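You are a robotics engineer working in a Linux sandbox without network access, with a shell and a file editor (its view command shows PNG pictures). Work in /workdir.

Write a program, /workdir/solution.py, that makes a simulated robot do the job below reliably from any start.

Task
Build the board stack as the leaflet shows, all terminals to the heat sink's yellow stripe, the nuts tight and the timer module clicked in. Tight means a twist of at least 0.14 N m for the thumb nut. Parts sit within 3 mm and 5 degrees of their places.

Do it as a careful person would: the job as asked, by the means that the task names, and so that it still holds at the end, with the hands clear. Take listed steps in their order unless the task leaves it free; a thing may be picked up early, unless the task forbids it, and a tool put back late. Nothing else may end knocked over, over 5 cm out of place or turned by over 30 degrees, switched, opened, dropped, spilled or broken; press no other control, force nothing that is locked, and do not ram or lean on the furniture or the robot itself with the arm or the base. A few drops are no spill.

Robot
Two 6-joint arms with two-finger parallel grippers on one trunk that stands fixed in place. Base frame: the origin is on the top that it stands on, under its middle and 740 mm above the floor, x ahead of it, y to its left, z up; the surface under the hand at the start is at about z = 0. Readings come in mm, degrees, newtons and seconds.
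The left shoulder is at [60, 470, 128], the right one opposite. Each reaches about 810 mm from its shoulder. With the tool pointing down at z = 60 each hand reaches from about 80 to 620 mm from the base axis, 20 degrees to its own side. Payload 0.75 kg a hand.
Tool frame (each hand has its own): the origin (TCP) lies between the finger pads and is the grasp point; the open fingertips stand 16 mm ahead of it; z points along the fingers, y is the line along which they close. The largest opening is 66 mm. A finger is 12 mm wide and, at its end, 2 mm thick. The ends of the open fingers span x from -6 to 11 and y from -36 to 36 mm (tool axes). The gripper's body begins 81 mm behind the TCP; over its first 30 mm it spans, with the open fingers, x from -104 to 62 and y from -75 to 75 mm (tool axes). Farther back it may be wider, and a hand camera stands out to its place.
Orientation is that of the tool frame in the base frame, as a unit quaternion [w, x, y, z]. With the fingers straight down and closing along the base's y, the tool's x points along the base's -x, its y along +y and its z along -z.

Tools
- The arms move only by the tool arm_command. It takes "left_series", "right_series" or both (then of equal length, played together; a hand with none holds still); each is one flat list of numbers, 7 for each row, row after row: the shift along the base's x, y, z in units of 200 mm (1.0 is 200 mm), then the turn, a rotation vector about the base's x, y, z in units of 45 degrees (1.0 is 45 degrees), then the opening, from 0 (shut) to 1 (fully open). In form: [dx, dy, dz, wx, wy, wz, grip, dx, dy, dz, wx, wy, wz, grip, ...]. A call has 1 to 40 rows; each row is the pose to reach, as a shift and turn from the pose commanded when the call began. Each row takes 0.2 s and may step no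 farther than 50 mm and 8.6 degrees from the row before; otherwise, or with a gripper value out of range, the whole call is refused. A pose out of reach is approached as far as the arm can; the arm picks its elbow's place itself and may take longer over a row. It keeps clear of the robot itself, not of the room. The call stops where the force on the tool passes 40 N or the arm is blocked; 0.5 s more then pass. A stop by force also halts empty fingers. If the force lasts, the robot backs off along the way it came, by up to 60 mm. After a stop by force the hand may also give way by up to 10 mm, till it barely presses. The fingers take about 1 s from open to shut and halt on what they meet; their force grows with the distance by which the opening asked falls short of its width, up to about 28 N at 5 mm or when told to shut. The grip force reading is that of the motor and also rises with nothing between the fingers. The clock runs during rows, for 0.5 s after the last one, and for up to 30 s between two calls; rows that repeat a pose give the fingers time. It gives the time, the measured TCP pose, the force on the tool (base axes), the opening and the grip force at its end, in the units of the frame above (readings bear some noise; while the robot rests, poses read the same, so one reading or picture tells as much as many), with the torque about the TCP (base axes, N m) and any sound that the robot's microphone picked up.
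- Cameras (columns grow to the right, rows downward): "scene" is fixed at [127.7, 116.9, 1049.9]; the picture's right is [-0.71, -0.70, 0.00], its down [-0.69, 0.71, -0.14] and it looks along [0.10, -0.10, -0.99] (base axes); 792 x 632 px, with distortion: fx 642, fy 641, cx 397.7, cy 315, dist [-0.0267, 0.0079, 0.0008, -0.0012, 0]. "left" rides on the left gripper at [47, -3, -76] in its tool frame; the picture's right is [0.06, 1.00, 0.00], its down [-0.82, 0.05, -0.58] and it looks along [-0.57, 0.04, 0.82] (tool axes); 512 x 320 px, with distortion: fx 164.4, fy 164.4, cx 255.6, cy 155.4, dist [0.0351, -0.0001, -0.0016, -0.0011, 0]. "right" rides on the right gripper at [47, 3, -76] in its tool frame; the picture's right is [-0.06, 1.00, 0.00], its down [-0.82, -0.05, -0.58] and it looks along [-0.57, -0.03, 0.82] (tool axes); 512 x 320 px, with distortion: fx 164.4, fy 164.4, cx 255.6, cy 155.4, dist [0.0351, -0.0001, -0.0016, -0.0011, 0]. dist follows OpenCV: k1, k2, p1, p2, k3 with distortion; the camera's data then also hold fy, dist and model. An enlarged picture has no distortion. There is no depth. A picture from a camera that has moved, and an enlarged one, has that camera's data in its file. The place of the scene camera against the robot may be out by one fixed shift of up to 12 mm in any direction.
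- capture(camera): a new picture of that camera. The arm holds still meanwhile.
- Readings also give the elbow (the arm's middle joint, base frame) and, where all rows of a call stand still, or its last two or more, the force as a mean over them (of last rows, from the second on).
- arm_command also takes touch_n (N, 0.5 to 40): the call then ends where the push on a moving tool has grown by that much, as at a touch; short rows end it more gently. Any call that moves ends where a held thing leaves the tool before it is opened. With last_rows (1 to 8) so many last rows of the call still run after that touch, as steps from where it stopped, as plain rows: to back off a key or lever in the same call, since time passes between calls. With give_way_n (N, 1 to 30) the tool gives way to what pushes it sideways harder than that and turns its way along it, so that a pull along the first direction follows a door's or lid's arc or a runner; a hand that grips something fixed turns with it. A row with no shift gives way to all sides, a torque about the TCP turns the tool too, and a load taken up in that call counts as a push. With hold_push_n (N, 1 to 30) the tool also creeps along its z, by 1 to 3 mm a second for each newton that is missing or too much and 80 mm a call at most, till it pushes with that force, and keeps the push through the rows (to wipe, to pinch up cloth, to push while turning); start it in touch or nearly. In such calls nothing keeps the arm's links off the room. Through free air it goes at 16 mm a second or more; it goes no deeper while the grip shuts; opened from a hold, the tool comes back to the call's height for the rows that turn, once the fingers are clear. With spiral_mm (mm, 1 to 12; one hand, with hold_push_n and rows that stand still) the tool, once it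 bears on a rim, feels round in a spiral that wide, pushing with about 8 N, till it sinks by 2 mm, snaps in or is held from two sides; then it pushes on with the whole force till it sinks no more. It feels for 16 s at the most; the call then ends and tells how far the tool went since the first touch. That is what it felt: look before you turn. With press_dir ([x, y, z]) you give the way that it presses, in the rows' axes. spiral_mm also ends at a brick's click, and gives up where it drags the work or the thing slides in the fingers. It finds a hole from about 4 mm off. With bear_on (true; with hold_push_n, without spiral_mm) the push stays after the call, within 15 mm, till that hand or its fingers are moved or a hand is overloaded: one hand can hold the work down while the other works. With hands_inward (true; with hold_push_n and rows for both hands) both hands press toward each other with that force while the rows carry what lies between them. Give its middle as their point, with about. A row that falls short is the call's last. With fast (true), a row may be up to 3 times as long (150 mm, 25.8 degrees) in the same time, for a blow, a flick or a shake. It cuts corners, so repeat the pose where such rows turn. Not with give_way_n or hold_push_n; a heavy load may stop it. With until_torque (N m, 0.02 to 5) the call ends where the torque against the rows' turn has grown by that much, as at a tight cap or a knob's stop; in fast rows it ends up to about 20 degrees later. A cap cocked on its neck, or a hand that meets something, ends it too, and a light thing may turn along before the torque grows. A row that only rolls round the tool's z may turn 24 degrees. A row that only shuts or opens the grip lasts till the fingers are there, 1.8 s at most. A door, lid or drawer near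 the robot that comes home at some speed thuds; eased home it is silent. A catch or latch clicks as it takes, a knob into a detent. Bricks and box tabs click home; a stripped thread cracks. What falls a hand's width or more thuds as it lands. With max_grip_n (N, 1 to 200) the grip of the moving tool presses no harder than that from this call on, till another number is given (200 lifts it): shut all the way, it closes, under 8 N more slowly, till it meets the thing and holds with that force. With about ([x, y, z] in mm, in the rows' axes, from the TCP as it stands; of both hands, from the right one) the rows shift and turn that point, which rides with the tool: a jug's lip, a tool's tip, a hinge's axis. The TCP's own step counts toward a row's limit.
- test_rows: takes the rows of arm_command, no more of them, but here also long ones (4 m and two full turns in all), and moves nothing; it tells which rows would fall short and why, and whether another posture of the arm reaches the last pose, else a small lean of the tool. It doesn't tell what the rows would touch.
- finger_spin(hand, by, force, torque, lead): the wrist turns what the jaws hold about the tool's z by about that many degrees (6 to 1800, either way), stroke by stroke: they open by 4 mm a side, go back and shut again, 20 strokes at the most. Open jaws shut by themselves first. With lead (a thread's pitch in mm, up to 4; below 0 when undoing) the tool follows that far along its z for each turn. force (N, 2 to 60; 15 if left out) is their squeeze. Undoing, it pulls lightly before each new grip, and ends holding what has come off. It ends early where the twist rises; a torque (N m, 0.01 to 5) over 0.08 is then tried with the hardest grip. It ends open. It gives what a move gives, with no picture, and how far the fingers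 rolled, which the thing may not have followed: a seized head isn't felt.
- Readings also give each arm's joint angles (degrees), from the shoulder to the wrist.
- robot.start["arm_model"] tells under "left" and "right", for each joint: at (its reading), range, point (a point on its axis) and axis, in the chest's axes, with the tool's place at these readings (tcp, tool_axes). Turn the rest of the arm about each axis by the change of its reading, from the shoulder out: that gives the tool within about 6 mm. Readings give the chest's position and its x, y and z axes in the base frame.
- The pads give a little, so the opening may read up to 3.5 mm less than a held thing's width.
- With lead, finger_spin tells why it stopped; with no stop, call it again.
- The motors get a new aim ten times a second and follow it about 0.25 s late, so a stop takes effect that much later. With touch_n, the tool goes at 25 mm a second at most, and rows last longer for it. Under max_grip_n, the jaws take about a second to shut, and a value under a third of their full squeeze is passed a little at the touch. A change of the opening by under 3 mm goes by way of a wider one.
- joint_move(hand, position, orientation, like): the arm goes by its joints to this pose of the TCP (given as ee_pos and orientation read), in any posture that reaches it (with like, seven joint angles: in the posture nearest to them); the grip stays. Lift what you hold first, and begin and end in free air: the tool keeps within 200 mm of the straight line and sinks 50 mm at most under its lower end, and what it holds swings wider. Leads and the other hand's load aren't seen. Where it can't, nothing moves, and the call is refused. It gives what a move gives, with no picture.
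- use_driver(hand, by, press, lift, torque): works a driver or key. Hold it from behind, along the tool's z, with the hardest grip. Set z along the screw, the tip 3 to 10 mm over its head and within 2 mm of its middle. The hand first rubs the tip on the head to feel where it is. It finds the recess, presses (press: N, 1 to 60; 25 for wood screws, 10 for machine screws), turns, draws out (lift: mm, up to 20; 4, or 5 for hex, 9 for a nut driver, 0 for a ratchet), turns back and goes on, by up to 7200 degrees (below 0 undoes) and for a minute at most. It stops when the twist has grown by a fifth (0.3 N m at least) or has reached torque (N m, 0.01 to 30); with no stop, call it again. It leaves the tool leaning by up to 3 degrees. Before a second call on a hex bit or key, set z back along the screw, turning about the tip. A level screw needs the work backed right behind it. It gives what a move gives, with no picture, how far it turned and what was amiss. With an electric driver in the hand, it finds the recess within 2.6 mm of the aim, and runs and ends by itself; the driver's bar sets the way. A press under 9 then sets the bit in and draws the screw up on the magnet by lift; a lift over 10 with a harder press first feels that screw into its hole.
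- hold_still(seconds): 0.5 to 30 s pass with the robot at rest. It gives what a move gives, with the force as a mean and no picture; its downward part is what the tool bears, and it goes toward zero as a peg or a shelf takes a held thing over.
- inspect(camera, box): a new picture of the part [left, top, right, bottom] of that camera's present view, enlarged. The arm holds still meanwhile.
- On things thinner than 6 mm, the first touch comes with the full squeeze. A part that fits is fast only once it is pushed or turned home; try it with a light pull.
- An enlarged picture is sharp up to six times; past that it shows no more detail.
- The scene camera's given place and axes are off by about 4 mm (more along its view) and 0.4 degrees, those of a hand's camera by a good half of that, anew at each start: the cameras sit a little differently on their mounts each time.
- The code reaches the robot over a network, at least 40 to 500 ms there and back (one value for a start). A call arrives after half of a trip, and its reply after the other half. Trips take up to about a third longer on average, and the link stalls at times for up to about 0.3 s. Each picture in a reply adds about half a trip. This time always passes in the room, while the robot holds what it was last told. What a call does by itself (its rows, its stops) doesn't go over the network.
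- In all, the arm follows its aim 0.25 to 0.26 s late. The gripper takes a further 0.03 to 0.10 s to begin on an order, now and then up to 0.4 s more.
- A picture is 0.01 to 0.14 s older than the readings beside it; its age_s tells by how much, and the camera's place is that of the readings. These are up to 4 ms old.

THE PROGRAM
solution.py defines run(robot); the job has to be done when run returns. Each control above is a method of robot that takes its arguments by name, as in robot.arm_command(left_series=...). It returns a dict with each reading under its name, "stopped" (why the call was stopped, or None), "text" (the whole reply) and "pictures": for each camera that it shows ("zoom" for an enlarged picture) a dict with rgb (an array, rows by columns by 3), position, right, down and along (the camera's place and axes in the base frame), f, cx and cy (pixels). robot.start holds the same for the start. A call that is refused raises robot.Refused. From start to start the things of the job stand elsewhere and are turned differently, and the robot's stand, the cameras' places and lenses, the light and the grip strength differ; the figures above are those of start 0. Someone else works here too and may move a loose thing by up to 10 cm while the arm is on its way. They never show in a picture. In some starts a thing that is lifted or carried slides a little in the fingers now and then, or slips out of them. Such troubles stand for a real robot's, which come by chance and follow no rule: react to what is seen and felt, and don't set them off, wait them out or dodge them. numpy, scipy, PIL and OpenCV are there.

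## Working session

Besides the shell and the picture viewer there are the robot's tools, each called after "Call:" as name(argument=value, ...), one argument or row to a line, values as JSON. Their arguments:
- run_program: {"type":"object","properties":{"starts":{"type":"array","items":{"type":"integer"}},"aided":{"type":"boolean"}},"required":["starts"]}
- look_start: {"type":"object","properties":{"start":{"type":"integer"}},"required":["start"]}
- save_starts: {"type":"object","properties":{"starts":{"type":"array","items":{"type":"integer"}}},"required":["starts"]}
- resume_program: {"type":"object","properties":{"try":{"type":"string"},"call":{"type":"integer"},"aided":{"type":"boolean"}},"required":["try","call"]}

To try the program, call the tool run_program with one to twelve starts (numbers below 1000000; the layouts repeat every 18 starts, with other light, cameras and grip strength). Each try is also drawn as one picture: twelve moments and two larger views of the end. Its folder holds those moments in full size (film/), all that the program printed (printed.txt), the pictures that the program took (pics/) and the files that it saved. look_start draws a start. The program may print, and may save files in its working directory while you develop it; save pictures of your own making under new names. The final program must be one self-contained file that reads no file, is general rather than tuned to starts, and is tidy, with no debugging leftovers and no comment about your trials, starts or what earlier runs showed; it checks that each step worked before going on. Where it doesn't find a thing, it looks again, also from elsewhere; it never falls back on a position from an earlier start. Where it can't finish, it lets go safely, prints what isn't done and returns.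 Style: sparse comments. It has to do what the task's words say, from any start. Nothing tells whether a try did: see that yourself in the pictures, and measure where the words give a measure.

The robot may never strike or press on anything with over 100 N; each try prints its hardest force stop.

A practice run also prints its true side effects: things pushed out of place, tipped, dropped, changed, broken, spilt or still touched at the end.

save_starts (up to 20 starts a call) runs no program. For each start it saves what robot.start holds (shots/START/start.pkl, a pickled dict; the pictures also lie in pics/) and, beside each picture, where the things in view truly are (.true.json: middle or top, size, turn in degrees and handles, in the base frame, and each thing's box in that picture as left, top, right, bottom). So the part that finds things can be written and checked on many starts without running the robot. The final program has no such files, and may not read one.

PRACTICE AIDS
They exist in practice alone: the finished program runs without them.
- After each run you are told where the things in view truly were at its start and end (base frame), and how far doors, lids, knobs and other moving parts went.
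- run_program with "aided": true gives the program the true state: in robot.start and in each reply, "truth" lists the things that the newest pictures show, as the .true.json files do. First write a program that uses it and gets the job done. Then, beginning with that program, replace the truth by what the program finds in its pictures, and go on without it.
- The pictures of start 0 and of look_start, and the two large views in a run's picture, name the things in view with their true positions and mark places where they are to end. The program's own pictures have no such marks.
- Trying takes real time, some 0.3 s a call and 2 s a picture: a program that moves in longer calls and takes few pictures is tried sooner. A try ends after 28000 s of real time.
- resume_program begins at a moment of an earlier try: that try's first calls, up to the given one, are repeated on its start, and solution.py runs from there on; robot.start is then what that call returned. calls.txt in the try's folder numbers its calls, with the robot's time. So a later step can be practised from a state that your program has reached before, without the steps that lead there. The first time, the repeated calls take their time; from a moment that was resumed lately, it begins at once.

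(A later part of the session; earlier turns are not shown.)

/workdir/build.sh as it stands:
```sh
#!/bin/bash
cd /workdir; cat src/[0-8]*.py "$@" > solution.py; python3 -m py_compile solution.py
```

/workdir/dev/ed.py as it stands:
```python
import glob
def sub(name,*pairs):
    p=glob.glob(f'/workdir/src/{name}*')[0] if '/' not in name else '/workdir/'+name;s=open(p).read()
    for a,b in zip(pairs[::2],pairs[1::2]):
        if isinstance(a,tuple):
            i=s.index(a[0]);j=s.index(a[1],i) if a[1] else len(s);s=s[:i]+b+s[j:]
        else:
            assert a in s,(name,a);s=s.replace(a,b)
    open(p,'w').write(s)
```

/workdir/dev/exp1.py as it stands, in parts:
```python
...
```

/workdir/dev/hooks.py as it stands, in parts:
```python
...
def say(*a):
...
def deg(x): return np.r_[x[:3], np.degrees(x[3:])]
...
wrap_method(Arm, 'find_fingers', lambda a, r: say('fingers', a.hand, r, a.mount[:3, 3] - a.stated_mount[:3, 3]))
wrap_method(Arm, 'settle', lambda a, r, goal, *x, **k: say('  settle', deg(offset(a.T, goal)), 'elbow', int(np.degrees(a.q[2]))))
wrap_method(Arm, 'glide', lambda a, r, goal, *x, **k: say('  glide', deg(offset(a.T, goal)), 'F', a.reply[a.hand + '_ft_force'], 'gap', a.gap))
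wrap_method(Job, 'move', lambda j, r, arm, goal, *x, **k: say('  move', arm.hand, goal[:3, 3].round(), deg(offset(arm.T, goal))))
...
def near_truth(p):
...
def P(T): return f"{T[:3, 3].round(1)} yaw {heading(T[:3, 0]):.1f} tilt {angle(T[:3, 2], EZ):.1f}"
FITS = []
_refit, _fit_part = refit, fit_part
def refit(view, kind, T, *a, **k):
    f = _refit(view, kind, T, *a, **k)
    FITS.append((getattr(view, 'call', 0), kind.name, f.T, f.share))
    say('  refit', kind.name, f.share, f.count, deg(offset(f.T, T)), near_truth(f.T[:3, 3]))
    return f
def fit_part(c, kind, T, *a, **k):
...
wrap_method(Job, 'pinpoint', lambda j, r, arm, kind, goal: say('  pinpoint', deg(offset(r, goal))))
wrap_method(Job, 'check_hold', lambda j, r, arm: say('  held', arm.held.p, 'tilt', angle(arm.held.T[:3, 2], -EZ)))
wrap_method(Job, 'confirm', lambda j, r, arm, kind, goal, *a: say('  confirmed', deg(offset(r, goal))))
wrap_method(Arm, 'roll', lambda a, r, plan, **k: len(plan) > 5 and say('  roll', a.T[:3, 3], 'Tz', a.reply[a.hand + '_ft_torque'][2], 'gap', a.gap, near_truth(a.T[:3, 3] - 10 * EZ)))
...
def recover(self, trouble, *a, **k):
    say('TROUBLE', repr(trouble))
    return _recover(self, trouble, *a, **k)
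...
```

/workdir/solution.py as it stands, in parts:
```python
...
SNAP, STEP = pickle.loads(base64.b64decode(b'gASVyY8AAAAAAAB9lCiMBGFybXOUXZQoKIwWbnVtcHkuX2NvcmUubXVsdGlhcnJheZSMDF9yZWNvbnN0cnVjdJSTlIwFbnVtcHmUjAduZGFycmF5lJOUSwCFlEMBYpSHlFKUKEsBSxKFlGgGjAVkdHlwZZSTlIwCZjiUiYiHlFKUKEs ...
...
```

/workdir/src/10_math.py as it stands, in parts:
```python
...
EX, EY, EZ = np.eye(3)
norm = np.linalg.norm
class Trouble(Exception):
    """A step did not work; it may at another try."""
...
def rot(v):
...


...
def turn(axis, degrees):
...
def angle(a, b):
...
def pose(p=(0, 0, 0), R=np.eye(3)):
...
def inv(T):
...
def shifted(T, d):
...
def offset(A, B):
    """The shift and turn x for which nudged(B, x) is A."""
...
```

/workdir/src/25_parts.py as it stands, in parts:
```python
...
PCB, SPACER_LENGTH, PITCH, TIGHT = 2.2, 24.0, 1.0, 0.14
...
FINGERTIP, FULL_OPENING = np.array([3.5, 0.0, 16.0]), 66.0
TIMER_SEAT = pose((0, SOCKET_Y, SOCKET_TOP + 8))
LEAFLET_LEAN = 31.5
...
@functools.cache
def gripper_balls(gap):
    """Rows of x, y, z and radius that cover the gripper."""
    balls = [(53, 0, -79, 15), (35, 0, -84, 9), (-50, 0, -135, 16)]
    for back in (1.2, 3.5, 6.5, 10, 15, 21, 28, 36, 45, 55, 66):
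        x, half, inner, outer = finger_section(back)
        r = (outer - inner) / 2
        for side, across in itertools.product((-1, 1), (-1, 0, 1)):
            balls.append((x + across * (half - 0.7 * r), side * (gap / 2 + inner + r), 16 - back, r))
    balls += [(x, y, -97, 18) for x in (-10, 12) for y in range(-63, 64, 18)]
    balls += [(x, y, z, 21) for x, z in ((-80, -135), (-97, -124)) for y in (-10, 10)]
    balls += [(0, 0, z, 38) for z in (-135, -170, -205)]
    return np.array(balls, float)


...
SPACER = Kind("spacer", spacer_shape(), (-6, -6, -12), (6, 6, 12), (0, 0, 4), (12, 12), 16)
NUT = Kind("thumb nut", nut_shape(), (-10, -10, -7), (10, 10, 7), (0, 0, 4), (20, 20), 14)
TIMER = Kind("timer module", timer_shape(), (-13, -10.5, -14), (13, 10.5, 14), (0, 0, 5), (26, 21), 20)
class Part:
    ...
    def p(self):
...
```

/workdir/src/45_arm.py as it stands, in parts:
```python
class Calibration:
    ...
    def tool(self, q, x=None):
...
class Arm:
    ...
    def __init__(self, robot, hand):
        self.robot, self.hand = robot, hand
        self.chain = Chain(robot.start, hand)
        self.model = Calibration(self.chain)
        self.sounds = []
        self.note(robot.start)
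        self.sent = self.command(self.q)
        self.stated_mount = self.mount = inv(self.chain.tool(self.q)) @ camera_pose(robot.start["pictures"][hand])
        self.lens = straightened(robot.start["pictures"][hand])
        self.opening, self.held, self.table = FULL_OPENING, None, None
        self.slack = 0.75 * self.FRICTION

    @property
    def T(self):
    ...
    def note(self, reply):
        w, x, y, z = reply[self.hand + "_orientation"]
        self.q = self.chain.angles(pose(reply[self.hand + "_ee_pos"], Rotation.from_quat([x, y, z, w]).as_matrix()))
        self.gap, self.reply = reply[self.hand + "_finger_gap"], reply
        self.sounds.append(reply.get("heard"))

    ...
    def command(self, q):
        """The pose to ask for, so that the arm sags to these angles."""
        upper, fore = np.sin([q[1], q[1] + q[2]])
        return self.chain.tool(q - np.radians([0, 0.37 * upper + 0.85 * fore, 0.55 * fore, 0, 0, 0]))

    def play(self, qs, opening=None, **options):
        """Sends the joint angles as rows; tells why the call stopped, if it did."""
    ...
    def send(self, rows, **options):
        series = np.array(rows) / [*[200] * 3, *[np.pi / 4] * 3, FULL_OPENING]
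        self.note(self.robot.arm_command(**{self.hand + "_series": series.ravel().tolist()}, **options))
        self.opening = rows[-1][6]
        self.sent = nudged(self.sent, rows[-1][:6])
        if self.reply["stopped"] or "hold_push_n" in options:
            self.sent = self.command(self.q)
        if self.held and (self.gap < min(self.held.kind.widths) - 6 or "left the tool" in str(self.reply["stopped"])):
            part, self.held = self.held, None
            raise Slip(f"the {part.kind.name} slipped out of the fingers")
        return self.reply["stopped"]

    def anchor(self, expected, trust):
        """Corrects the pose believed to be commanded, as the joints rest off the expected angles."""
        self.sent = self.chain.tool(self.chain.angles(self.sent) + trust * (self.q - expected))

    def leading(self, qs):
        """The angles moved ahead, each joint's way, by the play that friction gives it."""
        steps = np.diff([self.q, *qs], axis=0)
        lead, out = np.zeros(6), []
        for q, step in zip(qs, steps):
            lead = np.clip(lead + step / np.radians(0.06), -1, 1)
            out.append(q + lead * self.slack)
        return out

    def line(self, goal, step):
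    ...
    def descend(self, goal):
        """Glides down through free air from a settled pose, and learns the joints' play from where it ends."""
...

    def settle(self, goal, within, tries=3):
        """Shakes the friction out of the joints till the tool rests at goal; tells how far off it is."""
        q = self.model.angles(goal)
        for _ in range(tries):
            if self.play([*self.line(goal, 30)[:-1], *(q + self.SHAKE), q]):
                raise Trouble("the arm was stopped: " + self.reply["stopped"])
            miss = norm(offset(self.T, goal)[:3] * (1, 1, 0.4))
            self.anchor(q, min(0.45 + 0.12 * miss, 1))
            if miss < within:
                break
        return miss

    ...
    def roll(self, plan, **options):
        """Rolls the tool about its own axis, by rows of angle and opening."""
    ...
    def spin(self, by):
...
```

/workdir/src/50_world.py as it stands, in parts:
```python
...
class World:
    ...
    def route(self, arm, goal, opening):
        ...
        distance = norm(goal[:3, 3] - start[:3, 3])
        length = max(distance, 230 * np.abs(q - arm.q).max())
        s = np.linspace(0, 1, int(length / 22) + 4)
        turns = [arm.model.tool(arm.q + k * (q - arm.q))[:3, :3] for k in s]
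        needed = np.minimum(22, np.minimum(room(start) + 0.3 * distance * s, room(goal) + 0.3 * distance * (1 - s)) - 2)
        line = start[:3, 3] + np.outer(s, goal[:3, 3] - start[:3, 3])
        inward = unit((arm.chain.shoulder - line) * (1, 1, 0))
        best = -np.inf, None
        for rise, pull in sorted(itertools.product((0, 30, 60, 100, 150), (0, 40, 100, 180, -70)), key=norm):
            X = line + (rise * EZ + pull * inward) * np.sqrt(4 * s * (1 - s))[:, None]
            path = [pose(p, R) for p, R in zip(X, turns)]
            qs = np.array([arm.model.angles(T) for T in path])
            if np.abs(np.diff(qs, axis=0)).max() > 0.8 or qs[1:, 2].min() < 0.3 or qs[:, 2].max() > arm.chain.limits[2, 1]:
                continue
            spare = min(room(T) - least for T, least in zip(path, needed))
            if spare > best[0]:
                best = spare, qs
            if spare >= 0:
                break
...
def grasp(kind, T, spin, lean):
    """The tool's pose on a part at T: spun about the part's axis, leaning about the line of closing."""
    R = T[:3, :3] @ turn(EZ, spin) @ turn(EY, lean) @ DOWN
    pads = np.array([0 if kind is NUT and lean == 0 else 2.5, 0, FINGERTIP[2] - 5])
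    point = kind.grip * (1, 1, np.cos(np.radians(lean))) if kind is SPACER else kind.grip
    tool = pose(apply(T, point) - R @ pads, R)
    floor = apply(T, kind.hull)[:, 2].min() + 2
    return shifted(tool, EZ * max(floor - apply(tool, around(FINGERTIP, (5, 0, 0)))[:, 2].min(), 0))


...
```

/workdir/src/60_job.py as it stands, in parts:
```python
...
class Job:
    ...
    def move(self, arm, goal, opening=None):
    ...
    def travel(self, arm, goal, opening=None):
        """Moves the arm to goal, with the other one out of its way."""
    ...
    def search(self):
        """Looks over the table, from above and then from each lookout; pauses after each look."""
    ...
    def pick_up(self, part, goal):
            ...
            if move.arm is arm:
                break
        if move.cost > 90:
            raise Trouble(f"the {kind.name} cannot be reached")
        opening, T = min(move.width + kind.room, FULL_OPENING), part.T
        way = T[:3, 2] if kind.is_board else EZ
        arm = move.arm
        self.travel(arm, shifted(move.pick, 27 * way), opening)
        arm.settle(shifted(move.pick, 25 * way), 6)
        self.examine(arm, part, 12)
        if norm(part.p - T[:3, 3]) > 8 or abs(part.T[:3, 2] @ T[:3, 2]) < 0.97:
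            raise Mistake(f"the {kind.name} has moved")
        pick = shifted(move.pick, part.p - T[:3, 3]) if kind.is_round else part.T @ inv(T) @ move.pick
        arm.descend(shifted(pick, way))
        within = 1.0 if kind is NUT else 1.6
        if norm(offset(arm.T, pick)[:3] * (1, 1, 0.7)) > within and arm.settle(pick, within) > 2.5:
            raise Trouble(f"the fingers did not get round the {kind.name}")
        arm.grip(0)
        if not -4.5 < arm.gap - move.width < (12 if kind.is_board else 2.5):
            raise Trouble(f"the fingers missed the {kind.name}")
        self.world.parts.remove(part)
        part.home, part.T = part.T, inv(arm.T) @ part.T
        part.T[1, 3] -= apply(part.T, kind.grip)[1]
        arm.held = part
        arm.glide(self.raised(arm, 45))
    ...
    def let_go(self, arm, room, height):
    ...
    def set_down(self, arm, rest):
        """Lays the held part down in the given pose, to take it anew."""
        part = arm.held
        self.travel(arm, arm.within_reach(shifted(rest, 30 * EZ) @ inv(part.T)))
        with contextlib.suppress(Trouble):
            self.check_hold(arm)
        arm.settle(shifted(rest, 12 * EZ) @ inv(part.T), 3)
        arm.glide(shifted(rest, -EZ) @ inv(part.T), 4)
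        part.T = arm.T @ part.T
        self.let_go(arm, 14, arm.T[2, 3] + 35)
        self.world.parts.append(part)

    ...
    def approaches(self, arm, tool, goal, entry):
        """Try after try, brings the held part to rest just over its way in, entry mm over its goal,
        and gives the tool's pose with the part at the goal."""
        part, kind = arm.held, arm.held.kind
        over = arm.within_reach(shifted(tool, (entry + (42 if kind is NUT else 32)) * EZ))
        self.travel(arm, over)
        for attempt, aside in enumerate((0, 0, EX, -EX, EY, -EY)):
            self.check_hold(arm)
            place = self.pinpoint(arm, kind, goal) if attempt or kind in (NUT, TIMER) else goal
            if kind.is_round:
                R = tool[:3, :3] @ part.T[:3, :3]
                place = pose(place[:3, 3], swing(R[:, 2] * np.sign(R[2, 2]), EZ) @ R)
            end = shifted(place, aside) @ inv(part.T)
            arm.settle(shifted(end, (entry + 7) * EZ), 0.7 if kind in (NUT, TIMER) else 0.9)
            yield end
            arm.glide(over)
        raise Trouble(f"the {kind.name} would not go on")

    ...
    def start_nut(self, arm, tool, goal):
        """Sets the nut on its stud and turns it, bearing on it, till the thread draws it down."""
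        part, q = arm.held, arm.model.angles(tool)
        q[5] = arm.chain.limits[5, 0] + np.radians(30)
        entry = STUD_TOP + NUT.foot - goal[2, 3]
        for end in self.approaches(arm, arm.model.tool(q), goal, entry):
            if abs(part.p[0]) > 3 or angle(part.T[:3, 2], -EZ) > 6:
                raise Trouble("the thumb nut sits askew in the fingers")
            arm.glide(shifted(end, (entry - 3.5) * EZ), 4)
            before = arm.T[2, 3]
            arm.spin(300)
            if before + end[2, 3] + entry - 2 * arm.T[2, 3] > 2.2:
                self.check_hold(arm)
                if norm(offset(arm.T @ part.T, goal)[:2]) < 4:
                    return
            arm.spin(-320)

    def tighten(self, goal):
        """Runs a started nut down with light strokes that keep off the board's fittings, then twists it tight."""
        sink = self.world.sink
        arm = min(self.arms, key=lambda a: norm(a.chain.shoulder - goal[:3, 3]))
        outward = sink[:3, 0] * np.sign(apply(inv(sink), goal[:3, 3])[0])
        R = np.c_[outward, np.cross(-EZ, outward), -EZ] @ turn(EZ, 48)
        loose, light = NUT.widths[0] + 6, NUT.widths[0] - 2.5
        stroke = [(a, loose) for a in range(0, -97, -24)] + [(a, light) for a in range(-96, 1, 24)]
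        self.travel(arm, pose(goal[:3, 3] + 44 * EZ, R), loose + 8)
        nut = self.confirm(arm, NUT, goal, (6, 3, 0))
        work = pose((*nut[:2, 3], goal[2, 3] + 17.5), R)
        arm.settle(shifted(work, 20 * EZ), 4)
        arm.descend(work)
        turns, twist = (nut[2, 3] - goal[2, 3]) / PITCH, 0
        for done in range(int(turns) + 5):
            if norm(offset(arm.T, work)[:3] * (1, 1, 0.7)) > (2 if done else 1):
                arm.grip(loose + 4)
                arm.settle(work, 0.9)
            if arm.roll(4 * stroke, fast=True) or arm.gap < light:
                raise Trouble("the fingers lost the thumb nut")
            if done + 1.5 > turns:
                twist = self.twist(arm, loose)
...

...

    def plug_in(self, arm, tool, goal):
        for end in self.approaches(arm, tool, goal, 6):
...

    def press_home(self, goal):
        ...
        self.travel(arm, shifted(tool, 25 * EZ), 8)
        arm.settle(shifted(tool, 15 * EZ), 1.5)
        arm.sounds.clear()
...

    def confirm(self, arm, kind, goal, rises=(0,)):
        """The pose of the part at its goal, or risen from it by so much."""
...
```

```bash
cd /workdir; python3 - <<'E'
import sys; sys.path.insert(0,'dev')
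from ed import sub
sub('45',"        self.slack = 0.75 * self.FRICTION\n","        self.slack, self.unsure = 0.75 * self.FRICTION, 0.6\n",
"""        self.sounds = []
        self.note""","""        self.opening, self.held, self.table, self.sounds = FULL_OPENING, None, None, []
        self.note""","        self.opening, self.held, self.table = FULL_OPENING, None, None\n","",
"np.sin([q[1], q[1] + q[2]])\n","np.sin([q[1], q[1] + q[2]]) * (1.27 if self.held and self.held.kind.is_board else 1)\n",
"""options:
            self.sent = self.command(self.q)
""","""options:
            self.sent, self.unsure = self.command(self.q), 1.5
""",
("    def anchor","    def leading"),'''    def anchor(self, expected):
        """Corrects the pose believed to be commanded, as the joints rest off the expected angles."""
        trust = self.unsure / (1 + self.unsure)
        self.sent = self.chain.tool(self.chain.angles(self.sent) + trust * (self.q - expected))
        self.unsure = trust + 0.015

''',
("    def settle","    def grip"),'''    def settle(self, goal, miss=lambda: 0, tries=4):
        """Shakes the friction out of the joints till the tool rests at goal, with miss() under 1."""
        q = self.model.angles(goal)
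        for _ in range(tries):
            if self.play([*self.line(goal, 30)[:-1], *(q + self.SHAKE), q]):
                raise Trouble("the arm was stopped: " + self.reply["stopped"])
            self.anchor(q)
            if miss() < 1:
                break

    def miss(self, goal, within, axes=None):
        """How far the tool is from goal, as a share of what is allowed along each of its axes."""
        return norm(offset(self.T, goal)[:3] @ (goal[:3, :3] if axes is None else axes) / within)

    def reach(self, goal, within):
        """Settles at goal unless the tool is near enough; tells the miss."""
        if self.miss(goal, within) > 1:
            self.settle(goal, lambda: self.miss(goal, within))
        return self.miss(goal, within)

    def line_up(self, goal, within):
        """Settles at goal before a descent, which will not mend a miss across the arm's plane."""
        self.settle(goal, lambda: self.miss(goal, (4, within, 10), rot(EZ * self.q[0])))

''')
sub('50',"""        for rise, pull in sorted(itertools.product((0, 30, 60, 100, 150), (0, 40, 100, 180, -70)), key=norm):
            X = line + (rise * EZ + pull * inward) * np.sqrt(4 * s * (1 - s))[:, None]
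""","""        bulges = itertools.product((0, 30, 60, 100, 150), (0, 40, 100, 180), (0, 50, 110))
        for rise, pull, ahead in sorted(bulges, key=norm):
            X = line + (rise * EZ + pull * inward + ahead * EX) * np.sqrt(4 * s * (1 - s))[:, None]
""","[0 if kind is NUT and lean == 0 else 2.5,","[1.2 if kind is NUT and lean == 0 else 2.5,")
sub('60',"arm.settle(shifted(move.pick, 25 * way), 6)","arm.settle(shifted(move.pick, 25 * way))",
("        within = 1.0 if kind is NUT","            raise Trouble(f\"the fingers did not"),"        if arm.reach(pick, (1.5, 2.5, 2.5) if kind is NUT else (2.2, 2.2, 2.8)) > 2:\n",
"arm.settle(shifted(rest, 12 * EZ) @ inv(part.T), 3)","arm.line_up(shifted(rest, 12 * EZ) @ inv(part.T), 2)",
"arm.settle(shifted(end, (entry + 7) * EZ), 0.7 if kind in (NUT, TIMER) else 0.9)","arm.line_up(shifted(end, (entry + 9) * EZ), 0.9 if kind is SPACER else 0.65)",
"arm.settle(shifted(tool, 15 * EZ), 1.5)","arm.line_up(shifted(tool, 15 * EZ), 1.5)",
"if abs(part.p[0]) > 3 or","if not -2.5 < part.p[0] < 3.5 or",
("        R = np.c_[outward","    def plug_in"),'''        R = np.c_[outward, np.cross(-EZ, outward), -EZ] @ turn(EZ, STROKE / 2)
        self.travel(arm, pose(goal[:3, 3] + 44 * EZ, R), LOOSE_GRIP + 8)
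        nut = self.confirm(arm, NUT, goal, (6, 0))
        work = pose((*nut[:2, 3], goal[2, 3] + 17) - 1.7 * outward, R)
        arm.settle(shifted(work, 20 * EZ))
        arm.descend(work)
        arm.settle(work)
        turns, twist = (nut[2, 3] - goal[2, 3]) / PITCH, 0
        for count, grip in [(4, LIGHT_GRIP)] * int(turns - 0.7) + [(1, FIRM_GRIP)] * 14:
            if arm.miss(work, (2.2, 2.2, 3)) > 1:
                arm.grip(LOOSE_GRIP + 4)
                arm.reach(work, (1.3, 1.3, 2.2))
            angles = np.linspace(0, -STROKE, 5)
            stopped = arm.roll(count * ([(a, LOOSE_GRIP) for a in angles] + [(a, grip) for a in angles[::-1]]), fast=True)
            if arm.gap < grip + 0.7:
                raise Trouble("the fingers lost the thumb nut")
            if stopped or arm.torque > (0.13 if grip == FIRM_GRIP else 0.1):
                twist = self.twist(arm, work)
                if twist > TIGHT:
                    break
        self.let_go(arm, 8, goal[2, 3] + 44)
        self.confirm(arm, NUT, goal)
        if twist <= TIGHT:
            raise Trouble("the thumb nut is not tight")

    @staticmethod
    def twist(arm, work):
        """Turns the nut with the firmest grip; gives the twist that it took, less the wrist's friction."""
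        arm.grip(LOOSE_GRIP)
        arm.reach(work, (2.2, 2.2, 3))
        arm.spin(-STROKE / 2 - 18)
        arm.grip(0)
        readings = []
        for _ in range(6):
            arm.spin(6)
            readings.append(arm.torque)
        arm.roll([(a, LOOSE_GRIP) for a in (0, 0, 0, 14, STROKE / 2 - 18)])
        return np.mean(sorted(readings)[3:]) - 0.05

''')
sub('25',"TIMER_SEAT =","STROKE, LOOSE_GRIP, LIGHT_GRIP, FIRM_GRIP = 90, 26.0, 17.5, 13.0\nTIMER_SEAT =")
sub('45',"""        self.gap, self.reply = reply[self.hand + "_finger_gap"], reply
""","""        self.gap, self.torque, self.reply = reply[self.hand + "_finger_gap"], reply[self.hand + "_ft_torque"][2], reply
""")
sub('dev/hooks.py',"""    say('  refit', kind.name, f.share, f.count, deg(offset(f.T, T)), near_truth(f.T[:3, 3]))
""","""    LASTFIT.append(f'{f.share:.2f}/{f.count}')
""","FITS = []\n","FITS = []\nLASTFIT = []\ndef shares():\n    s = ' '.join(LASTFIT); LASTFIT.clear(); return s\n",
"angle(arm.held.T[:3, 2], -EZ)))","angle(arm.held.T[:3, 2], -EZ), shares()))",
"say('  confirmed', deg(offset(r, goal))))","say('  confirmed', deg(offset(r, goal)), shares()))\nwrap_method(Job, 'examine', lambda j, r, arm, part, *a: say('  examined', P(part.T), shares(), near_truth(part.p)))",
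"say('TROUBLE', repr(trouble))","say('TROUBLE', repr(trouble), shares())",
"deg(offset(a.T, goal)), 'elbow'","deg(offset(a.T, goal)).round(1), 'elbow'","say('  glide', deg(offset(a.T, goal)),","say('  glide', deg(offset(a.T, goal)).round(1),")
E
cat > dev/digest.py <<'E'
import sys,glob,re
for d in sorted(glob.glob(f'/workdir/runs/{sys.argv[1]}_*')):
    L=open(d+'/say.txt').read().split('\n')
    print('==',d.split('/')[-1],'done',sum('DONE' in l for l in L),'t',[l for l in L if l.strip()][-1][:7],'twists',[l.split('twist ')[1][:4] for l in L if ' twist ' in l])
    step=''
    for l in L:
        if ' STEP ' in l: step=l.split('STEP ')[1].split()[0]
        if re.search('TROUBLE|FAILED|STOPPED|SOUND|Error',l) and 'sank and bears' not in l and 'snap' not in l: print('  s'+step,l.replace('; the commanded pose is now the measured one','').replace('arm_command stopped ','')[:150])
E
./build.sh dev/hooks.py dev/exp1.py
```

```text
(no output)
```

Call:
run_program(
  starts=[0,2,3,4,5,6,8,9,10,11,13,14],
  aided=true,
)

```text
start 0: the program ran to its end; ended at 3 s after 2 calls; force stops 0; side effects: none; picture: runs/018_start0/film.png
truly, at the start (base frame, mm): stacking board middle [469.0, 210.0, 9.0], turned 67.0 degrees; stacking board middle [200.0, 294.0, 18.0], turned -139.0 degrees; stacking board middle [341.0, 395.0, 23.0], turned -82.0 degrees; spacer middle [476.0, 83.0, 12.0], turned 100.0 degrees; spacer middle [402.0, -106.0, 18.0], turned -164.0 degrees; spacer middle [448.0, -39.0, 12.0], turned 73.0 degrees; spacer middle [412.0, -40.0, 12.0], turned -56.0 degrees; spacer middle [235.0, 135.0, 12.0], turned -120.0 degrees; spacer middle [297.0, -331.0, 12.0], turned 4.0 degrees; spacer middle [480.0, -120.0, 12.0], turned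 -28.0 degrees; spacer middle [465.0, 37.0, 12.0], turned -177.0 degrees; thumb nut middle [260.0, -68.0, 7.0], turned 131.0 degrees; thumb nut middle [223.0, -265.0, 7.0], turned 155.0 degrees; thumb nut middle [319.0, -278.0, 7.0], turned -76.0 degrees; thumb nut middle [256.0, 86.0, 7.0], turned 101.0 degrees; timer module middle [255.0, 181.0, 14.0], turned 4.0 degrees
truly, at the end (base frame, mm): stacking board middle [469.0, 210.0, 9.0], turned 67.0 degrees; stacking board middle [200.0, 294.0, 18.0], turned -139.0 degrees; stacking board middle [341.0, 395.0, 23.0], turned -82.0 degrees; spacer middle [476.0, 83.0, 12.0], turned 100.0 degrees; spacer middle [402.0, -106.0, 18.0], turned -164.0 degrees; spacer middle [448.0, -39.0, 12.0], turned 73.0 degrees; spacer middle [412.0, -40.0, 12.0], turned -56.0 degrees; spacer middle [235.0, 135.0, 12.0], turned -120.0 degrees; spacer middle [297.0, -331.0, 12.0], turned 4.0 degrees; spacer middle [480.0, -120.0, 12.0], turned -28.0 degrees; spacer middle [465.0, 37.0, 12.0], turned -177.0 degrees; thumb nut middle [260.0, -68.0, 7.0], turned 131.0 degrees; thumb nut middle [223.0, -265.0, 7.0], turned 155.0 degrees; thumb nut middle [319.0, -278.0, 7.0], turned -76.0 degrees; thumb nut middle [256.0, 86.0, 7.0], turned 101.0 degrees; timer module middle [255.0, 181.0, 14.0], turned 4.0 degrees
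TypeError('Arm.anchor() takes 2 positional arguments but 3 were given')

start 2: the program ran to its end; ended at 3 s after 2 calls; force stops 0; side effects: none; picture: runs/018_start2/film.png
truly, at the start (base frame, mm): stacking board middle [140.0, 253.0, 18.0], turned 15.0 degrees; stacking board middle [172.0, 89.0, 9.0], turned -179.0 degrees; stacking board middle [325.0, 349.0, 18.0], turned -37.0 degrees; spacer middle [447.0, -83.0, 12.0], turned 163.0 degrees; spacer middle [216.0, -215.0, 12.0], turned -119.0 degrees; spacer middle [258.0, -234.0, 12.0], turned 130.0 degrees; spacer middle [422.0, -225.0, 18.0], turned 23.0 degrees; spacer middle [242.0, -165.0, 12.0], turned -156.0 degrees; spacer middle [456.0, -379.0, 6.0], turned -11.0 degrees; spacer middle [500.0, -244.0, 6.0], turned 86.0 degrees; spacer middle [446.0, -24.0, 12.0], turned -158.0 degrees; thumb nut middle [444.0, 15.0, 7.0], turned -139.0 degrees; thumb nut middle [344.0, 132.0, 7.0], turned 75.0 degrees; thumb nut middle [308.0, -420.0, 7.0], turned -3.0 degrees; thumb nut middle [270.0, -73.0, 7.0], turned 61.0 degrees; timer module middle [116.0, -220.0, 14.0], turned -11.0 degrees
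truly, at the end (base frame, mm): stacking board middle [140.0, 253.0, 18.0], turned 15.0 degrees; stacking board middle [172.0, 89.0, 9.0], turned -179.0 degrees; stacking board middle [325.0, 349.0, 18.0], turned -37.0 degrees; spacer middle [447.0, -83.0, 12.0], turned 163.0 degrees; spacer middle [216.0, -215.0, 12.0], turned -119.0 degrees; spacer middle [258.0, -234.0, 12.0], turned 130.0 degrees; spacer middle [422.0, -225.0, 18.0], turned 23.0 degrees; spacer middle [242.0, -165.0, 12.0], turned -156.0 degrees; spacer middle [456.0, -379.0, 6.0], turned -11.0 degrees; spacer middle [500.0, -244.0, 6.0], turned 86.0 degrees; spacer middle [446.0, -24.0, 12.0], turned -158.0 degrees; thumb nut middle [444.0, 15.0, 7.0], turned -139.0 degrees; thumb nut middle [344.0, 132.0, 7.0], turned 75.0 degrees; thumb nut middle [308.0, -420.0, 7.0], turned -3.0 degrees; thumb nut middle [270.0, -73.0, 7.0], turned 61.0 degrees; timer module middle [116.0, -220.0, 14.0], turned -11.0 degrees
TypeError('Arm.anchor() takes 2 positional arguments but 3 were given')

start 3: the program ran to its end; ended at 2 s after 2 calls; force stops 0; side effects: none; picture: runs/018_start3/film.png
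truly, at the start (base frame, mm): stacking board middle [242.0, 296.0, 21.0], turned -161.0 degrees; stacking board middle [21.0, 256.0, 18.0], turned 169.0 degrees; stacking board middle [35.0, 126.0, 9.0], turned -9.0 degrees; spacer middle [106.0, 45.0, 12.0], turned -77.0 degrees; spacer middle [272.0, -306.0, 18.0], turned -128.0 degrees; spacer middle [-75.0, -162.0, 12.0], turned -9.0 degrees; spacer middle [330.0, -408.0, 12.0], turned 95.0 degrees; spacer middle [472.0, -217.0, 12.0], turned -177.0 degrees; spacer middle [319.0, -47.0, 12.0], turned -15.0 degrees; spacer middle [419.0, -284.0, 12.0], turned 180.0 degrees; spacer middle [371.0, -324.0, 12.0], turned -176.0 degrees; thumb nut middle [17.0, -201.0, 7.0], turned -57.0 degrees; thumb nut middle [345.0, -164.0, 7.0], turned -106.0 degrees; thumb nut middle [234.0, -153.0, 7.0], turned 92.0 degrees; thumb nut middle [131.0, -128.0, 7.0], turned -123.0 degrees; timer module middle [313.0, 16.0, 14.0], turned 121.0 degrees
truly, at the end (base frame, mm): stacking board middle [242.0, 296.0, 21.0], turned -161.0 degrees; stacking board middle [21.0, 256.0, 18.0], turned 169.0 degrees; stacking board middle [35.0, 126.0, 9.0], turned -9.0 degrees; spacer middle [106.0, 45.0, 12.0], turned -77.0 degrees; spacer middle [272.0, -306.0, 18.0], turned -128.0 degrees; spacer middle [-75.0, -162.0, 12.0], turned -9.0 degrees; spacer middle [330.0, -408.0, 12.0], turned 95.0 degrees; spacer middle [472.0, -217.0, 12.0], turned -177.0 degrees; spacer middle [319.0, -47.0, 12.0], turned -15.0 degrees; spacer middle [419.0, -284.0, 12.0], turned 180.0 degrees; spacer middle [371.0, -324.0, 12.0], turned -176.0 degrees; thumb nut middle [17.0, -201.0, 7.0], turned -57.0 degrees; thumb nut middle [345.0, -164.0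, 7.0], turned -106.0 degrees; thumb nut middle [234.0, -153.0, 7.0], turned 92.0 degrees; thumb nut middle [131.0, -128.0, 7.0], turned -123.0 degrees; timer module middle [313.0, 16.0, 14.0], turned 121.0 degrees
TypeError('Arm.anchor() takes 2 positional arguments but 3 were given')

start 4: the program ran to its end; ended at 3 s after 2 calls; force stops 0; side effects: none; picture: runs/018_start4/film.png
truly, at the start (base frame, mm): stacking board middle [276.0, 309.0, 17.0], turned -104.0 degrees; stacking board middle [4.0, 173.0, 20.0], turned 59.0 degrees; stacking board middle [130.0, 248.0, 23.0], turned -86.0 degrees; spacer middle [54.0, -125.0, 12.0], turned 175.0 degrees; spacer middle [196.0, -370.0, 12.0], turned -148.0 degrees; spacer middle [135.0, -195.0, 12.0], turned 28.0 degrees; spacer middle [291.0, -52.0, 12.0], turned 27.0 degrees; spacer middle [206.0, -422.0, 12.0], turned -4.0 degrees; spacer middle [74.0, -70.0, 12.0], turned 6.0 degrees; spacer middle [94.0, 5.0, 12.0], turned 41.0 degrees; spacer middle [134.0, 68.0, 12.0], turned 42.0 degrees; thumb nut middle [199.0, 163.0, 7.0], turned -164.0 degrees; thumb nut middle [93.0, -123.0, 7.0], turned 53.0 degrees; thumb nut middle [228.0, -249.0, 13.0], turned -133.0 degrees; thumb nut middle [432.0, -245.0, 7.0], turned 105.0 degrees; timer module middle [67.0, -334.0, 14.0], turned -111.0 degrees
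truly, at the end (base frame, mm): stacking board middle [276.0, 309.0, 17.0], turned -104.0 degrees; stacking board middle [4.0, 173.0, 20.0], turned 59.0 degrees; stacking board middle [130.0, 248.0, 23.0], turned -86.0 degrees; spacer middle [54.0, -125.0, 12.0], turned 175.0 degrees; spacer middle [196.0, -370.0, 12.0], turned -148.0 degrees; spacer middle [135.0, -195.0, 12.0], turned 28.0 degrees; spacer middle [291.0, -52.0, 12.0], turned 27.0 degrees; spacer middle [206.0, -422.0, 12.0], turned -4.0 degrees; spacer middle [74.0, -70.0, 12.0], turned 6.0 degrees; spacer middle [94.0, 5.0, 12.0], turned 41.0 degrees; spacer middle [134.0, 68.0, 12.0], turned 42.0 degrees; thumb nut middle [199.0, 163.0, 7.0], turned -164.0 degrees; thumb nut middle [93.0, -123.0, 7.0], turned 53.0 degrees; thumb nut middle [228.0, -249.0, 13.0], turned -133.0 degrees; thumb nut middle [432.0, -245.0, 7.0], turned 105.0 degrees; timer module middle [67.0, -334.0, 14.0], turned -111.0 degrees
TypeError('Arm.anchor() takes 2 positional arguments but 3 were given')

start 5: the program ran to its end; ended at 3 s after 2 calls; force stops 0; side effects: none; picture: runs/018_start5/film.png
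truly, at the start (base frame, mm): stacking board middle [382.0, 298.0, 19.0], turned 4.0 degrees; stacking board middle [82.0, 279.0, 18.0], turned 174.0 degrees; stacking board middle [252.0, 265.0, 23.0], turned -104.0 degrees; spacer middle [147.0, -358.0, 12.0], turned -112.0 degrees; spacer middle [269.0, -103.0, 6.0], turned 1.0 degrees; spacer middle [413.0, -72.0, 12.0], turned -35.0 degrees; spacer middle [113.0, -142.0, 12.0], turned -137.0 degrees; spacer middle [393.0, 11.0, 12.0], turned -5.0 degrees; spacer middle [402.0, 163.0, 12.0], turned 164.0 degrees; spacer middle [420.0, 109.0, 12.0], turned 104.0 degrees; spacer middle [272.0, -175.0, 18.0], turned -130.0 degrees; thumb nut middle [462.0, -224.0, 7.0], turned 121.0 degrees; thumb nut middle [198.0, -164.0, 7.0], turned 109.0 degrees; thumb nut middle [180.0, -241.0, 7.0], turned -38.0 degrees; thumb nut middle [187.0, -89.0, 7.0], turned -28.0 degrees; timer module middle [341.0, -340.0, 14.0], turned 118.0 degrees
truly, at the end (base frame, mm): stacking board middle [382.0, 298.0, 19.0], turned 4.0 degrees; stacking board middle [82.0, 279.0, 18.0], turned 174.0 degrees; stacking board middle [252.0, 265.0, 23.0], turned -104.0 degrees; spacer middle [147.0, -358.0, 12.0], turned -112.0 degrees; spacer middle [269.0, -103.0, 6.0], turned 1.0 degrees; spacer middle [413.0, -72.0, 12.0], turned -35.0 degrees; spacer middle [113.0, -142.0, 12.0], turned -137.0 degrees; spacer middle [393.0, 11.0, 12.0], turned -5.0 degrees; spacer middle [402.0, 163.0, 12.0], turned 164.0 degrees; spacer middle [420.0, 109.0, 12.0], turned 104.0 degrees; spacer middle [272.0, -175.0, 18.0], turned -130.0 degrees; thumb nut middle [462.0, -224.0, 7.0], turned 121.0 degrees; thumb nut middle [198.0, -164.0, 7.0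], turned 109.0 degrees; thumb nut middle [180.0, -241.0, 7.0], turned -38.0 degrees; thumb nut middle [187.0, -89.0, 7.0], turned -28.0 degrees; timer module middle [341.0, -340.0, 14.0], turned 118.0 degrees
TypeError('Arm.anchor() takes 2 positional arguments but 3 were given')

start 6: the program ran to its end; ended at 3 s after 2 calls; force stops 0; side effects: none; picture: runs/018_start6/film.png
truly, at the start (base frame, mm): stacking board middle [404.0, 259.0, 19.0], turned -122.0 degrees; stacking board middle [239.0, 334.0, 18.0], turned 64.0 degrees; stacking board middle [314.0, 487.0, 18.0], turned 135.0 degrees; spacer middle [272.0, -15.0, 12.0], turned -68.0 degrees; spacer middle [418.0, -253.0, 18.0], turned 178.0 degrees; spacer middle [456.0, 18.0, 12.0], turned -1.0 degrees; spacer middle [309.0, -173.0, 18.0], turned 156.0 degrees; spacer middle [533.0, -134.0, 12.0], turned 151.0 degrees; spacer middle [207.0, -153.0, 12.0], turned 141.0 degrees; spacer middle [211.0, 91.0, 12.0], turned 62.0 degrees; spacer middle [180.0, -111.0, 12.0], turned 111.0 degrees; thumb nut middle [211.0, -275.0, 7.0], turned -37.0 degrees; thumb nut middle [255.0, -234.0, 7.0], turned 64.0 degrees; thumb nut middle [459.0, 55.0, 7.0], turned -155.0 degrees; thumb nut middle [463.0, -299.0, 7.0], turned -178.0 degrees; timer module middle [399.0, -292.0, 14.0], turned -105.0 degrees
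truly, at the end (base frame, mm): stacking board middle [404.0, 259.0, 19.0], turned -122.0 degrees; stacking board middle [239.0, 334.0, 18.0], turned 64.0 degrees; stacking board middle [314.0, 487.0, 18.0], turned 135.0 degrees; spacer middle [272.0, -15.0, 12.0], turned -68.0 degrees; spacer middle [418.0, -253.0, 18.0], turned 178.0 degrees; spacer middle [456.0, 18.0, 12.0], turned -1.0 degrees; spacer middle [309.0, -173.0, 18.0], turned 156.0 degrees; spacer middle [533.0, -134.0, 12.0], turned 151.0 degrees; spacer middle [207.0, -153.0, 12.0], turned 141.0 degrees; spacer middle [211.0, 91.0, 12.0], turned 62.0 degrees; spacer middle [180.0, -111.0, 12.0], turned 111.0 degrees; thumb nut middle [211.0, -275.0, 7.0], turned -37.0 degrees; thumb nut middle [255.0, -234.0, 7.0], turned 64.0 degrees; thumb nut middle [459.0, 55.0, 7.0], turned -155.0 degrees; thumb nut middle [463.0, -299.0, 7.0], turned -178.0 degrees; timer module middle [399.0, -292.0, 14.0], turned -105.0 degrees
TypeError('Arm.anchor() takes 2 positional arguments but 3 were given')

start 8: the program ran to its end; ended at 3 s after 2 calls; force stops 0; side effects: none; picture: runs/018_start8/film.png
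truly, at the start (base frame, mm): stacking board middle [430.0, 252.0, 16.0], turned 30.0 degrees; stacking board middle [155.0, 310.0, 21.0], turned 109.0 degrees; stacking board middle [263.0, 260.0, 23.0], turned -92.0 degrees; spacer middle [452.0, -55.0, 12.0], turned -155.0 degrees; spacer middle [229.0, 50.0, 12.0], turned -25.0 degrees; spacer middle [249.0, -385.0, 18.0], turned -38.0 degrees; spacer middle [92.0, -107.0, 12.0], turned -175.0 degrees; spacer middle [320.0, -403.0, 18.0], turned -135.0 degrees; spacer middle [197.0, -18.0, 12.0], turned 111.0 degrees; spacer middle [213.0, -213.0, 12.0], turned -65.0 degrees; spacer middle [428.0, -23.0, 12.0], turned -158.0 degrees; thumb nut middle [184.0, -76.0, 7.0], turned 106.0 degrees; thumb nut middle [432.0, -99.0, 7.0], turned 95.0 degrees; thumb nut middle [281.0, -183.0, 7.0], turned -16.0 degrees; thumb nut middle [163.0, -372.0, 7.0], turned -6.0 degrees; timer module middle [205.0, -440.0, 14.0], turned 127.0 degrees
truly, at the end (base frame, mm): stacking board middle [430.0, 252.0, 16.0], turned 30.0 degrees; stacking board middle [155.0, 310.0, 21.0], turned 109.0 degrees; stacking board middle [263.0, 260.0, 23.0], turned -92.0 degrees; spacer middle [452.0, -55.0, 12.0], turned -155.0 degrees; spacer middle [229.0, 50.0, 12.0], turned -25.0 degrees; spacer middle [249.0, -385.0, 18.0], turned -38.0 degrees; spacer middle [92.0, -107.0, 12.0], turned -175.0 degrees; spacer middle [320.0, -403.0, 18.0], turned -135.0 degrees; spacer middle [197.0, -18.0, 12.0], turned 111.0 degrees; spacer middle [213.0, -213.0, 12.0], turned -65.0 degrees; spacer middle [428.0, -23.0, 12.0], turned -158.0 degrees; thumb nut middle [184.0, -76.0, 7.0], turned 106.0 degrees; thumb nut middle [432.0, -99.0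, 7.0], turned 95.0 degrees; thumb nut middle [281.0, -183.0, 7.0], turned -16.0 degrees; thumb nut middle [163.0, -372.0, 7.0], turned -6.0 degrees; timer module middle [205.0, -440.0, 14.0], turned 127.0 degrees
TypeError('Arm.anchor() takes 2 positional arguments but 3 were given')

start 9: the program ran to its end; ended at 3 s after 2 calls; force stops 0; side effects: none; picture: runs/018_start9/film.png
truly, at the start (base frame, mm): stacking board middle [448.0, 313.0, 16.0], turned -100.0 degrees; stacking board middle [124.0, 309.0, 17.0], turned -177.0 degrees; stacking board middle [277.0, 287.0, 23.0], turned 77.0 degrees; spacer middle [385.0, 102.0, 6.0], turned -180.0 degrees; spacer middle [218.0, 17.0, 12.0], turned -160.0 degrees; spacer middle [487.0, -327.0, 12.0], turned -136.0 degrees; spacer middle [469.0, -140.0, 12.0], turned 29.0 degrees; spacer middle [175.0, -227.0, 12.0], turned 30.0 degrees; spacer middle [239.0, -34.0, 12.0], turned -100.0 degrees; spacer middle [477.0, -32.0, 12.0], turned 90.0 degrees; spacer middle [399.0, -135.0, 12.0], turned 161.0 degrees; thumb nut middle [231.0, -388.0, 7.0], turned -118.0 degrees; thumb nut middle [497.0, -95.0, 7.0], turned -135.0 degrees; thumb nut middle [430.0, 4.0, 7.0], turned -150.0 degrees; thumb nut middle [172.0, -181.0, 7.0], turned -13.0 degrees; timer module middle [169.0, 25.0, 14.0], turned 175.0 degrees
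truly, at the end (base frame, mm): stacking board middle [448.0, 313.0, 16.0], turned -100.0 degrees; stacking board middle [124.0, 309.0, 17.0], turned -177.0 degrees; stacking board middle [277.0, 287.0, 23.0], turned 77.0 degrees; spacer middle [385.0, 102.0, 6.0], turned -180.0 degrees; spacer middle [218.0, 17.0, 12.0], turned -160.0 degrees; spacer middle [487.0, -327.0, 12.0], turned -136.0 degrees; spacer middle [469.0, -140.0, 12.0], turned 29.0 degrees; spacer middle [175.0, -227.0, 12.0], turned 30.0 degrees; spacer middle [239.0, -34.0, 12.0], turned -100.0 degrees; spacer middle [477.0, -32.0, 12.0], turned 90.0 degrees; spacer middle [399.0, -135.0, 12.0], turned 161.0 degrees; thumb nut middle [231.0, -388.0, 7.0], turned -118.0 degrees; thumb nut middle [497.0, -95.0, 7.0], turned -135.0 degrees; thumb nut middle [430.0, 4.0, 7.0], turned -150.0 degrees; thumb nut middle [172.0, -181.0, 7.0], turned -13.0 degrees; timer module middle [169.0, 25.0, 14.0], turned 175.0 degrees
TypeError('Arm.anchor() takes 2 positional arguments but 3 were given')

start 10: the program ran to its end; ended at 3 s after 2 calls; force stops 0; side effects: none; picture: runs/018_start10/film.png
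truly, at the start (base frame, mm): stacking board middle [397.0, 383.0, 19.0], turned 29.0 degrees; stacking board middle [124.0, 262.0, 17.0], turned -149.0 degrees; stacking board middle [299.0, 289.0, 23.0], turned -73.0 degrees; spacer middle [263.0, -254.0, 12.0], turned -91.0 degrees; spacer middle [263.0, -53.0, 12.0], turned -69.0 degrees; spacer middle [476.0, -313.0, 12.0], turned 74.0 degrees; spacer middle [116.0, -116.0, 12.0], turned 128.0 degrees; spacer middle [379.0, 114.0, 12.0], turned -26.0 degrees; spacer middle [386.0, 170.0, 12.0], turned 59.0 degrees; spacer middle [268.0, -393.0, 12.0], turned 149.0 degrees; spacer middle [108.0, -291.0, 12.0], turned -67.0 degrees; thumb nut middle [182.0, -129.0, 7.0], turned 86.0 degrees; thumb nut middle [453.0, -48.0, 7.0], turned -118.0 degrees; thumb nut middle [163.0, -290.0, 7.0], turned -125.0 degrees; thumb nut middle [484.0, -429.0, 7.0], turned -37.0 degrees; timer module middle [157.0, -12.0, 14.0], turned 128.0 degrees
truly, at the end (base frame, mm): stacking board middle [397.0, 383.0, 19.0], turned 29.0 degrees; stacking board middle [124.0, 262.0, 17.0], turned -149.0 degrees; stacking board middle [299.0, 289.0, 23.0], turned -73.0 degrees; spacer middle [263.0, -254.0, 12.0], turned -91.0 degrees; spacer middle [263.0, -53.0, 12.0], turned -69.0 degrees; spacer middle [476.0, -313.0, 12.0], turned 74.0 degrees; spacer middle [116.0, -116.0, 12.0], turned 128.0 degrees; spacer middle [379.0, 114.0, 12.0], turned -26.0 degrees; spacer middle [386.0, 170.0, 12.0], turned 59.0 degrees; spacer middle [268.0, -393.0, 12.0], turned 149.0 degrees; spacer middle [108.0, -291.0, 12.0], turned -67.0 degrees; thumb nut middle [182.0, -129.0, 7.0], turned 86.0 degrees; thumb nut middle [453.0, -48.0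, 7.0], turned -118.0 degrees; thumb nut middle [163.0, -290.0, 7.0], turned -125.0 degrees; thumb nut middle [484.0, -429.0, 7.0], turned -37.0 degrees; timer module middle [157.0, -12.0, 14.0], turned 128.0 degrees
TypeError('Arm.anchor() takes 2 positional arguments but 3 were given')

start 11: the program ran to its end; ended at 3 s after 2 calls; force stops 0; side effects: none; picture: runs/018_start11/film.png
truly, at the start (base frame, mm): stacking board middle [471.0, 370.0, 9.0], turned 165.0 degrees; stacking board middle [183.0, 230.0, 18.0], turned -22.0 degrees; stacking board middle [410.0, 183.0, 9.0], turned 17.0 degrees; spacer middle [460.0, 11.0, 12.0], turned -92.0 degrees; spacer middle [520.0, -298.0, 12.0], turned 71.0 degrees; spacer middle [487.0, -304.0, 12.0], turned -170.0 degrees; spacer middle [188.0, -217.0, 12.0], turned 152.0 degrees; spacer middle [467.0, -87.0, 12.0], turned -160.0 degrees; spacer middle [495.0, -117.0, 12.0], turned -160.0 degrees; spacer middle [163.0, -339.0, 12.0], turned -32.0 degrees; spacer middle [463.0, -231.0, 12.0], turned 133.0 degrees; thumb nut middle [261.0, -225.0, 7.0], turned 14.0 degrees; thumb nut middle [477.0, -24.0, 7.0], turned -164.0 degrees; thumb nut middle [192.0, -284.0, 7.0], turned -34.0 degrees; thumb nut middle [183.0, -149.0, 7.0], turned -90.0 degrees; timer module middle [427.0, -45.0, 14.0], turned -125.0 degrees
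truly, at the end (base frame, mm): stacking board middle [471.0, 370.0, 9.0], turned 165.0 degrees; stacking board middle [183.0, 230.0, 18.0], turned -22.0 degrees; stacking board middle [410.0, 183.0, 9.0], turned 17.0 degrees; spacer middle [460.0, 11.0, 12.0], turned -92.0 degrees; spacer middle [520.0, -298.0, 12.0], turned 71.0 degrees; spacer middle [487.0, -304.0, 12.0], turned -170.0 degrees; spacer middle [188.0, -217.0, 12.0], turned 152.0 degrees; spacer middle [495.0, -117.0, 12.0], turned -160.0 degrees; spacer middle [163.0, -339.0, 12.0], turned -32.0 degrees; spacer middle [463.0, -231.0, 12.0], turned 133.0 degrees; thumb nut middle [261.0, -225.0, 7.0], turned 14.0 degrees; thumb nut middle [477.0, -24.0, 7.0], turned -164.0 degrees; thumb nut middle [192.0, -284.0, 7.0], turned -34.0 degrees; thumb nut middle [183.0, -149.0, 7.0], turned -90.0 degrees; timer module middle [427.0, -45.0, 14.0], turned -125.0 degrees; heat sink middle [358.0, -10.0, 49.0], turned -90.0 degrees
TypeError('Arm.anchor() takes 2 positional arguments but 3 were given')

start 13: the program ran to its end; ended at 2 s after 2 calls; force stops 0; side effects: none; picture: runs/018_start13/film.png
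truly, at the start (base frame, mm): stacking board middle [266.0, 337.0, 23.0], turned -4.0 degrees; stacking board middle [48.0, 310.0, 23.0], turned -70.0 degrees; stacking board middle [150.0, 285.0, 23.0], turned -83.0 degrees; spacer middle [227.0, -128.0, 6.0], turned 6.0 degrees; spacer middle [224.0, -300.0, 18.0], turned 75.0 degrees; spacer middle [382.0, -158.0, 12.0], turned 29.0 degrees; spacer middle [282.0, -204.0, 18.0], turned 88.0 degrees; spacer middle [285.0, 148.0, 12.0], turned 168.0 degrees; spacer middle [164.0, -114.0, 12.0], turned 71.0 degrees; spacer middle [371.0, -369.0, 12.0], turned -81.0 degrees; spacer middle [394.0, 19.0, 12.0], turned -134.0 degrees; thumb nut middle [74.0, -356.0, 7.0], turned -133.0 degrees; thumb nut middle [139.0, -78.0, 7.0], turned -84.0 degrees; thumb nut middle [59.0, -138.0, 7.0], turned -94.0 degrees; thumb nut middle [353.0, -7.0, 7.0], turned -93.0 degrees; timer module middle [444.0, -367.0, 14.0], turned 11.0 degrees
truly, at the end (base frame, mm): stacking board middle [266.0, 337.0, 23.0], turned -4.0 degrees; stacking board middle [48.0, 310.0, 23.0], turned -70.0 degrees; stacking board middle [150.0, 285.0, 23.0], turned -83.0 degrees; spacer middle [227.0, -128.0, 6.0], turned 6.0 degrees; spacer middle [224.0, -300.0, 18.0], turned 75.0 degrees; spacer middle [382.0, -158.0, 12.0], turned 29.0 degrees; spacer middle [282.0, -204.0, 18.0], turned 88.0 degrees; spacer middle [285.0, 148.0, 12.0], turned 168.0 degrees; spacer middle [164.0, -114.0, 12.0], turned 71.0 degrees; spacer middle [371.0, -369.0, 12.0], turned -81.0 degrees; spacer middle [394.0, 19.0, 12.0], turned -134.0 degrees; thumb nut middle [74.0, -356.0, 7.0], turned -133.0 degrees; thumb nut middle [139.0, -78.0, 7.0], turned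 -84.0 degrees; thumb nut middle [59.0, -138.0, 7.0], turned -94.0 degrees; thumb nut middle [353.0, -7.0, 7.0], turned -93.0 degrees; timer module middle [444.0, -367.0, 14.0], turned 11.0 degrees
TypeError('Arm.anchor() takes 2 positional arguments but 3 were given')

start 14: the program ran to its end; ended at 3 s after 2 calls; force stops 0; side effects: none; picture: runs/018_start14/film.png
truly, at the start (base frame, mm): stacking board middle [331.0, 346.0, 21.0], turned -30.0 degrees; stacking board middle [30.0, 287.0, 18.0], turned -32.0 degrees; stacking board middle [195.0, 320.0, 23.0], turned -94.0 degrees; spacer middle [298.0, -74.0, 18.0], turned 72.0 degrees; spacer middle [108.0, -60.0, 12.0], turned 157.0 degrees; spacer middle [80.0, 28.0, 12.0], turned 142.0 degrees; spacer middle [377.0, -85.0, 12.0], turned 146.0 degrees; spacer middle [397.0, -135.0, 12.0], turned -158.0 degrees; spacer middle [138.0, -249.0, 12.0], turned 55.0 degrees; spacer middle [253.0, -126.0, 18.0], turned 62.0 degrees; spacer middle [328.0, -111.0, 18.0], turned 48.0 degrees; thumb nut middle [260.0, 224.0, 7.0], turned -52.0 degrees; thumb nut middle [160.0, -307.0, 7.0], turned 149.0 degrees; thumb nut middle [107.0, -156.0, 7.0], turned 70.0 degrees; thumb nut middle [380.0, 1.0, 7.0], turned -21.0 degrees; timer module middle [164.0, 93.0, 14.0], turned -176.0 degrees
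truly, at the end (base frame, mm): stacking board middle [331.0, 346.0, 21.0], turned -30.0 degrees; stacking board middle [30.0, 287.0, 18.0], turned -32.0 degrees; stacking board middle [195.0, 320.0, 23.0], turned -94.0 degrees; spacer middle [298.0, -74.0, 18.0], turned 72.0 degrees; spacer middle [108.0, -60.0, 12.0], turned 157.0 degrees; spacer middle [80.0, 28.0, 12.0], turned 142.0 degrees; spacer middle [377.0, -85.0, 12.0], turned 146.0 degrees; spacer middle [397.0, -135.0, 12.0], turned -158.0 degrees; spacer middle [138.0, -249.0, 12.0], turned 55.0 degrees; spacer middle [253.0, -126.0, 18.0], turned 62.0 degrees; spacer middle [328.0, -111.0, 18.0], turned 48.0 degrees; thumb nut middle [260.0, 224.0, 7.0], turned -52.0 degrees; thumb nut middle [160.0, -307.0, 7.0], turned 149.0 degrees; thumb nut middle [107.0, -156.0, 7.0], turned 70.0 degrees; thumb nut middle [380.0, 1.0, 7.0], turned -21.0 degrees; timer module middle [164.0, 93.0, 14.0], turned -176.0 degrees
TypeError('Arm.anchor() takes 2 positional arguments but 3 were given')
```

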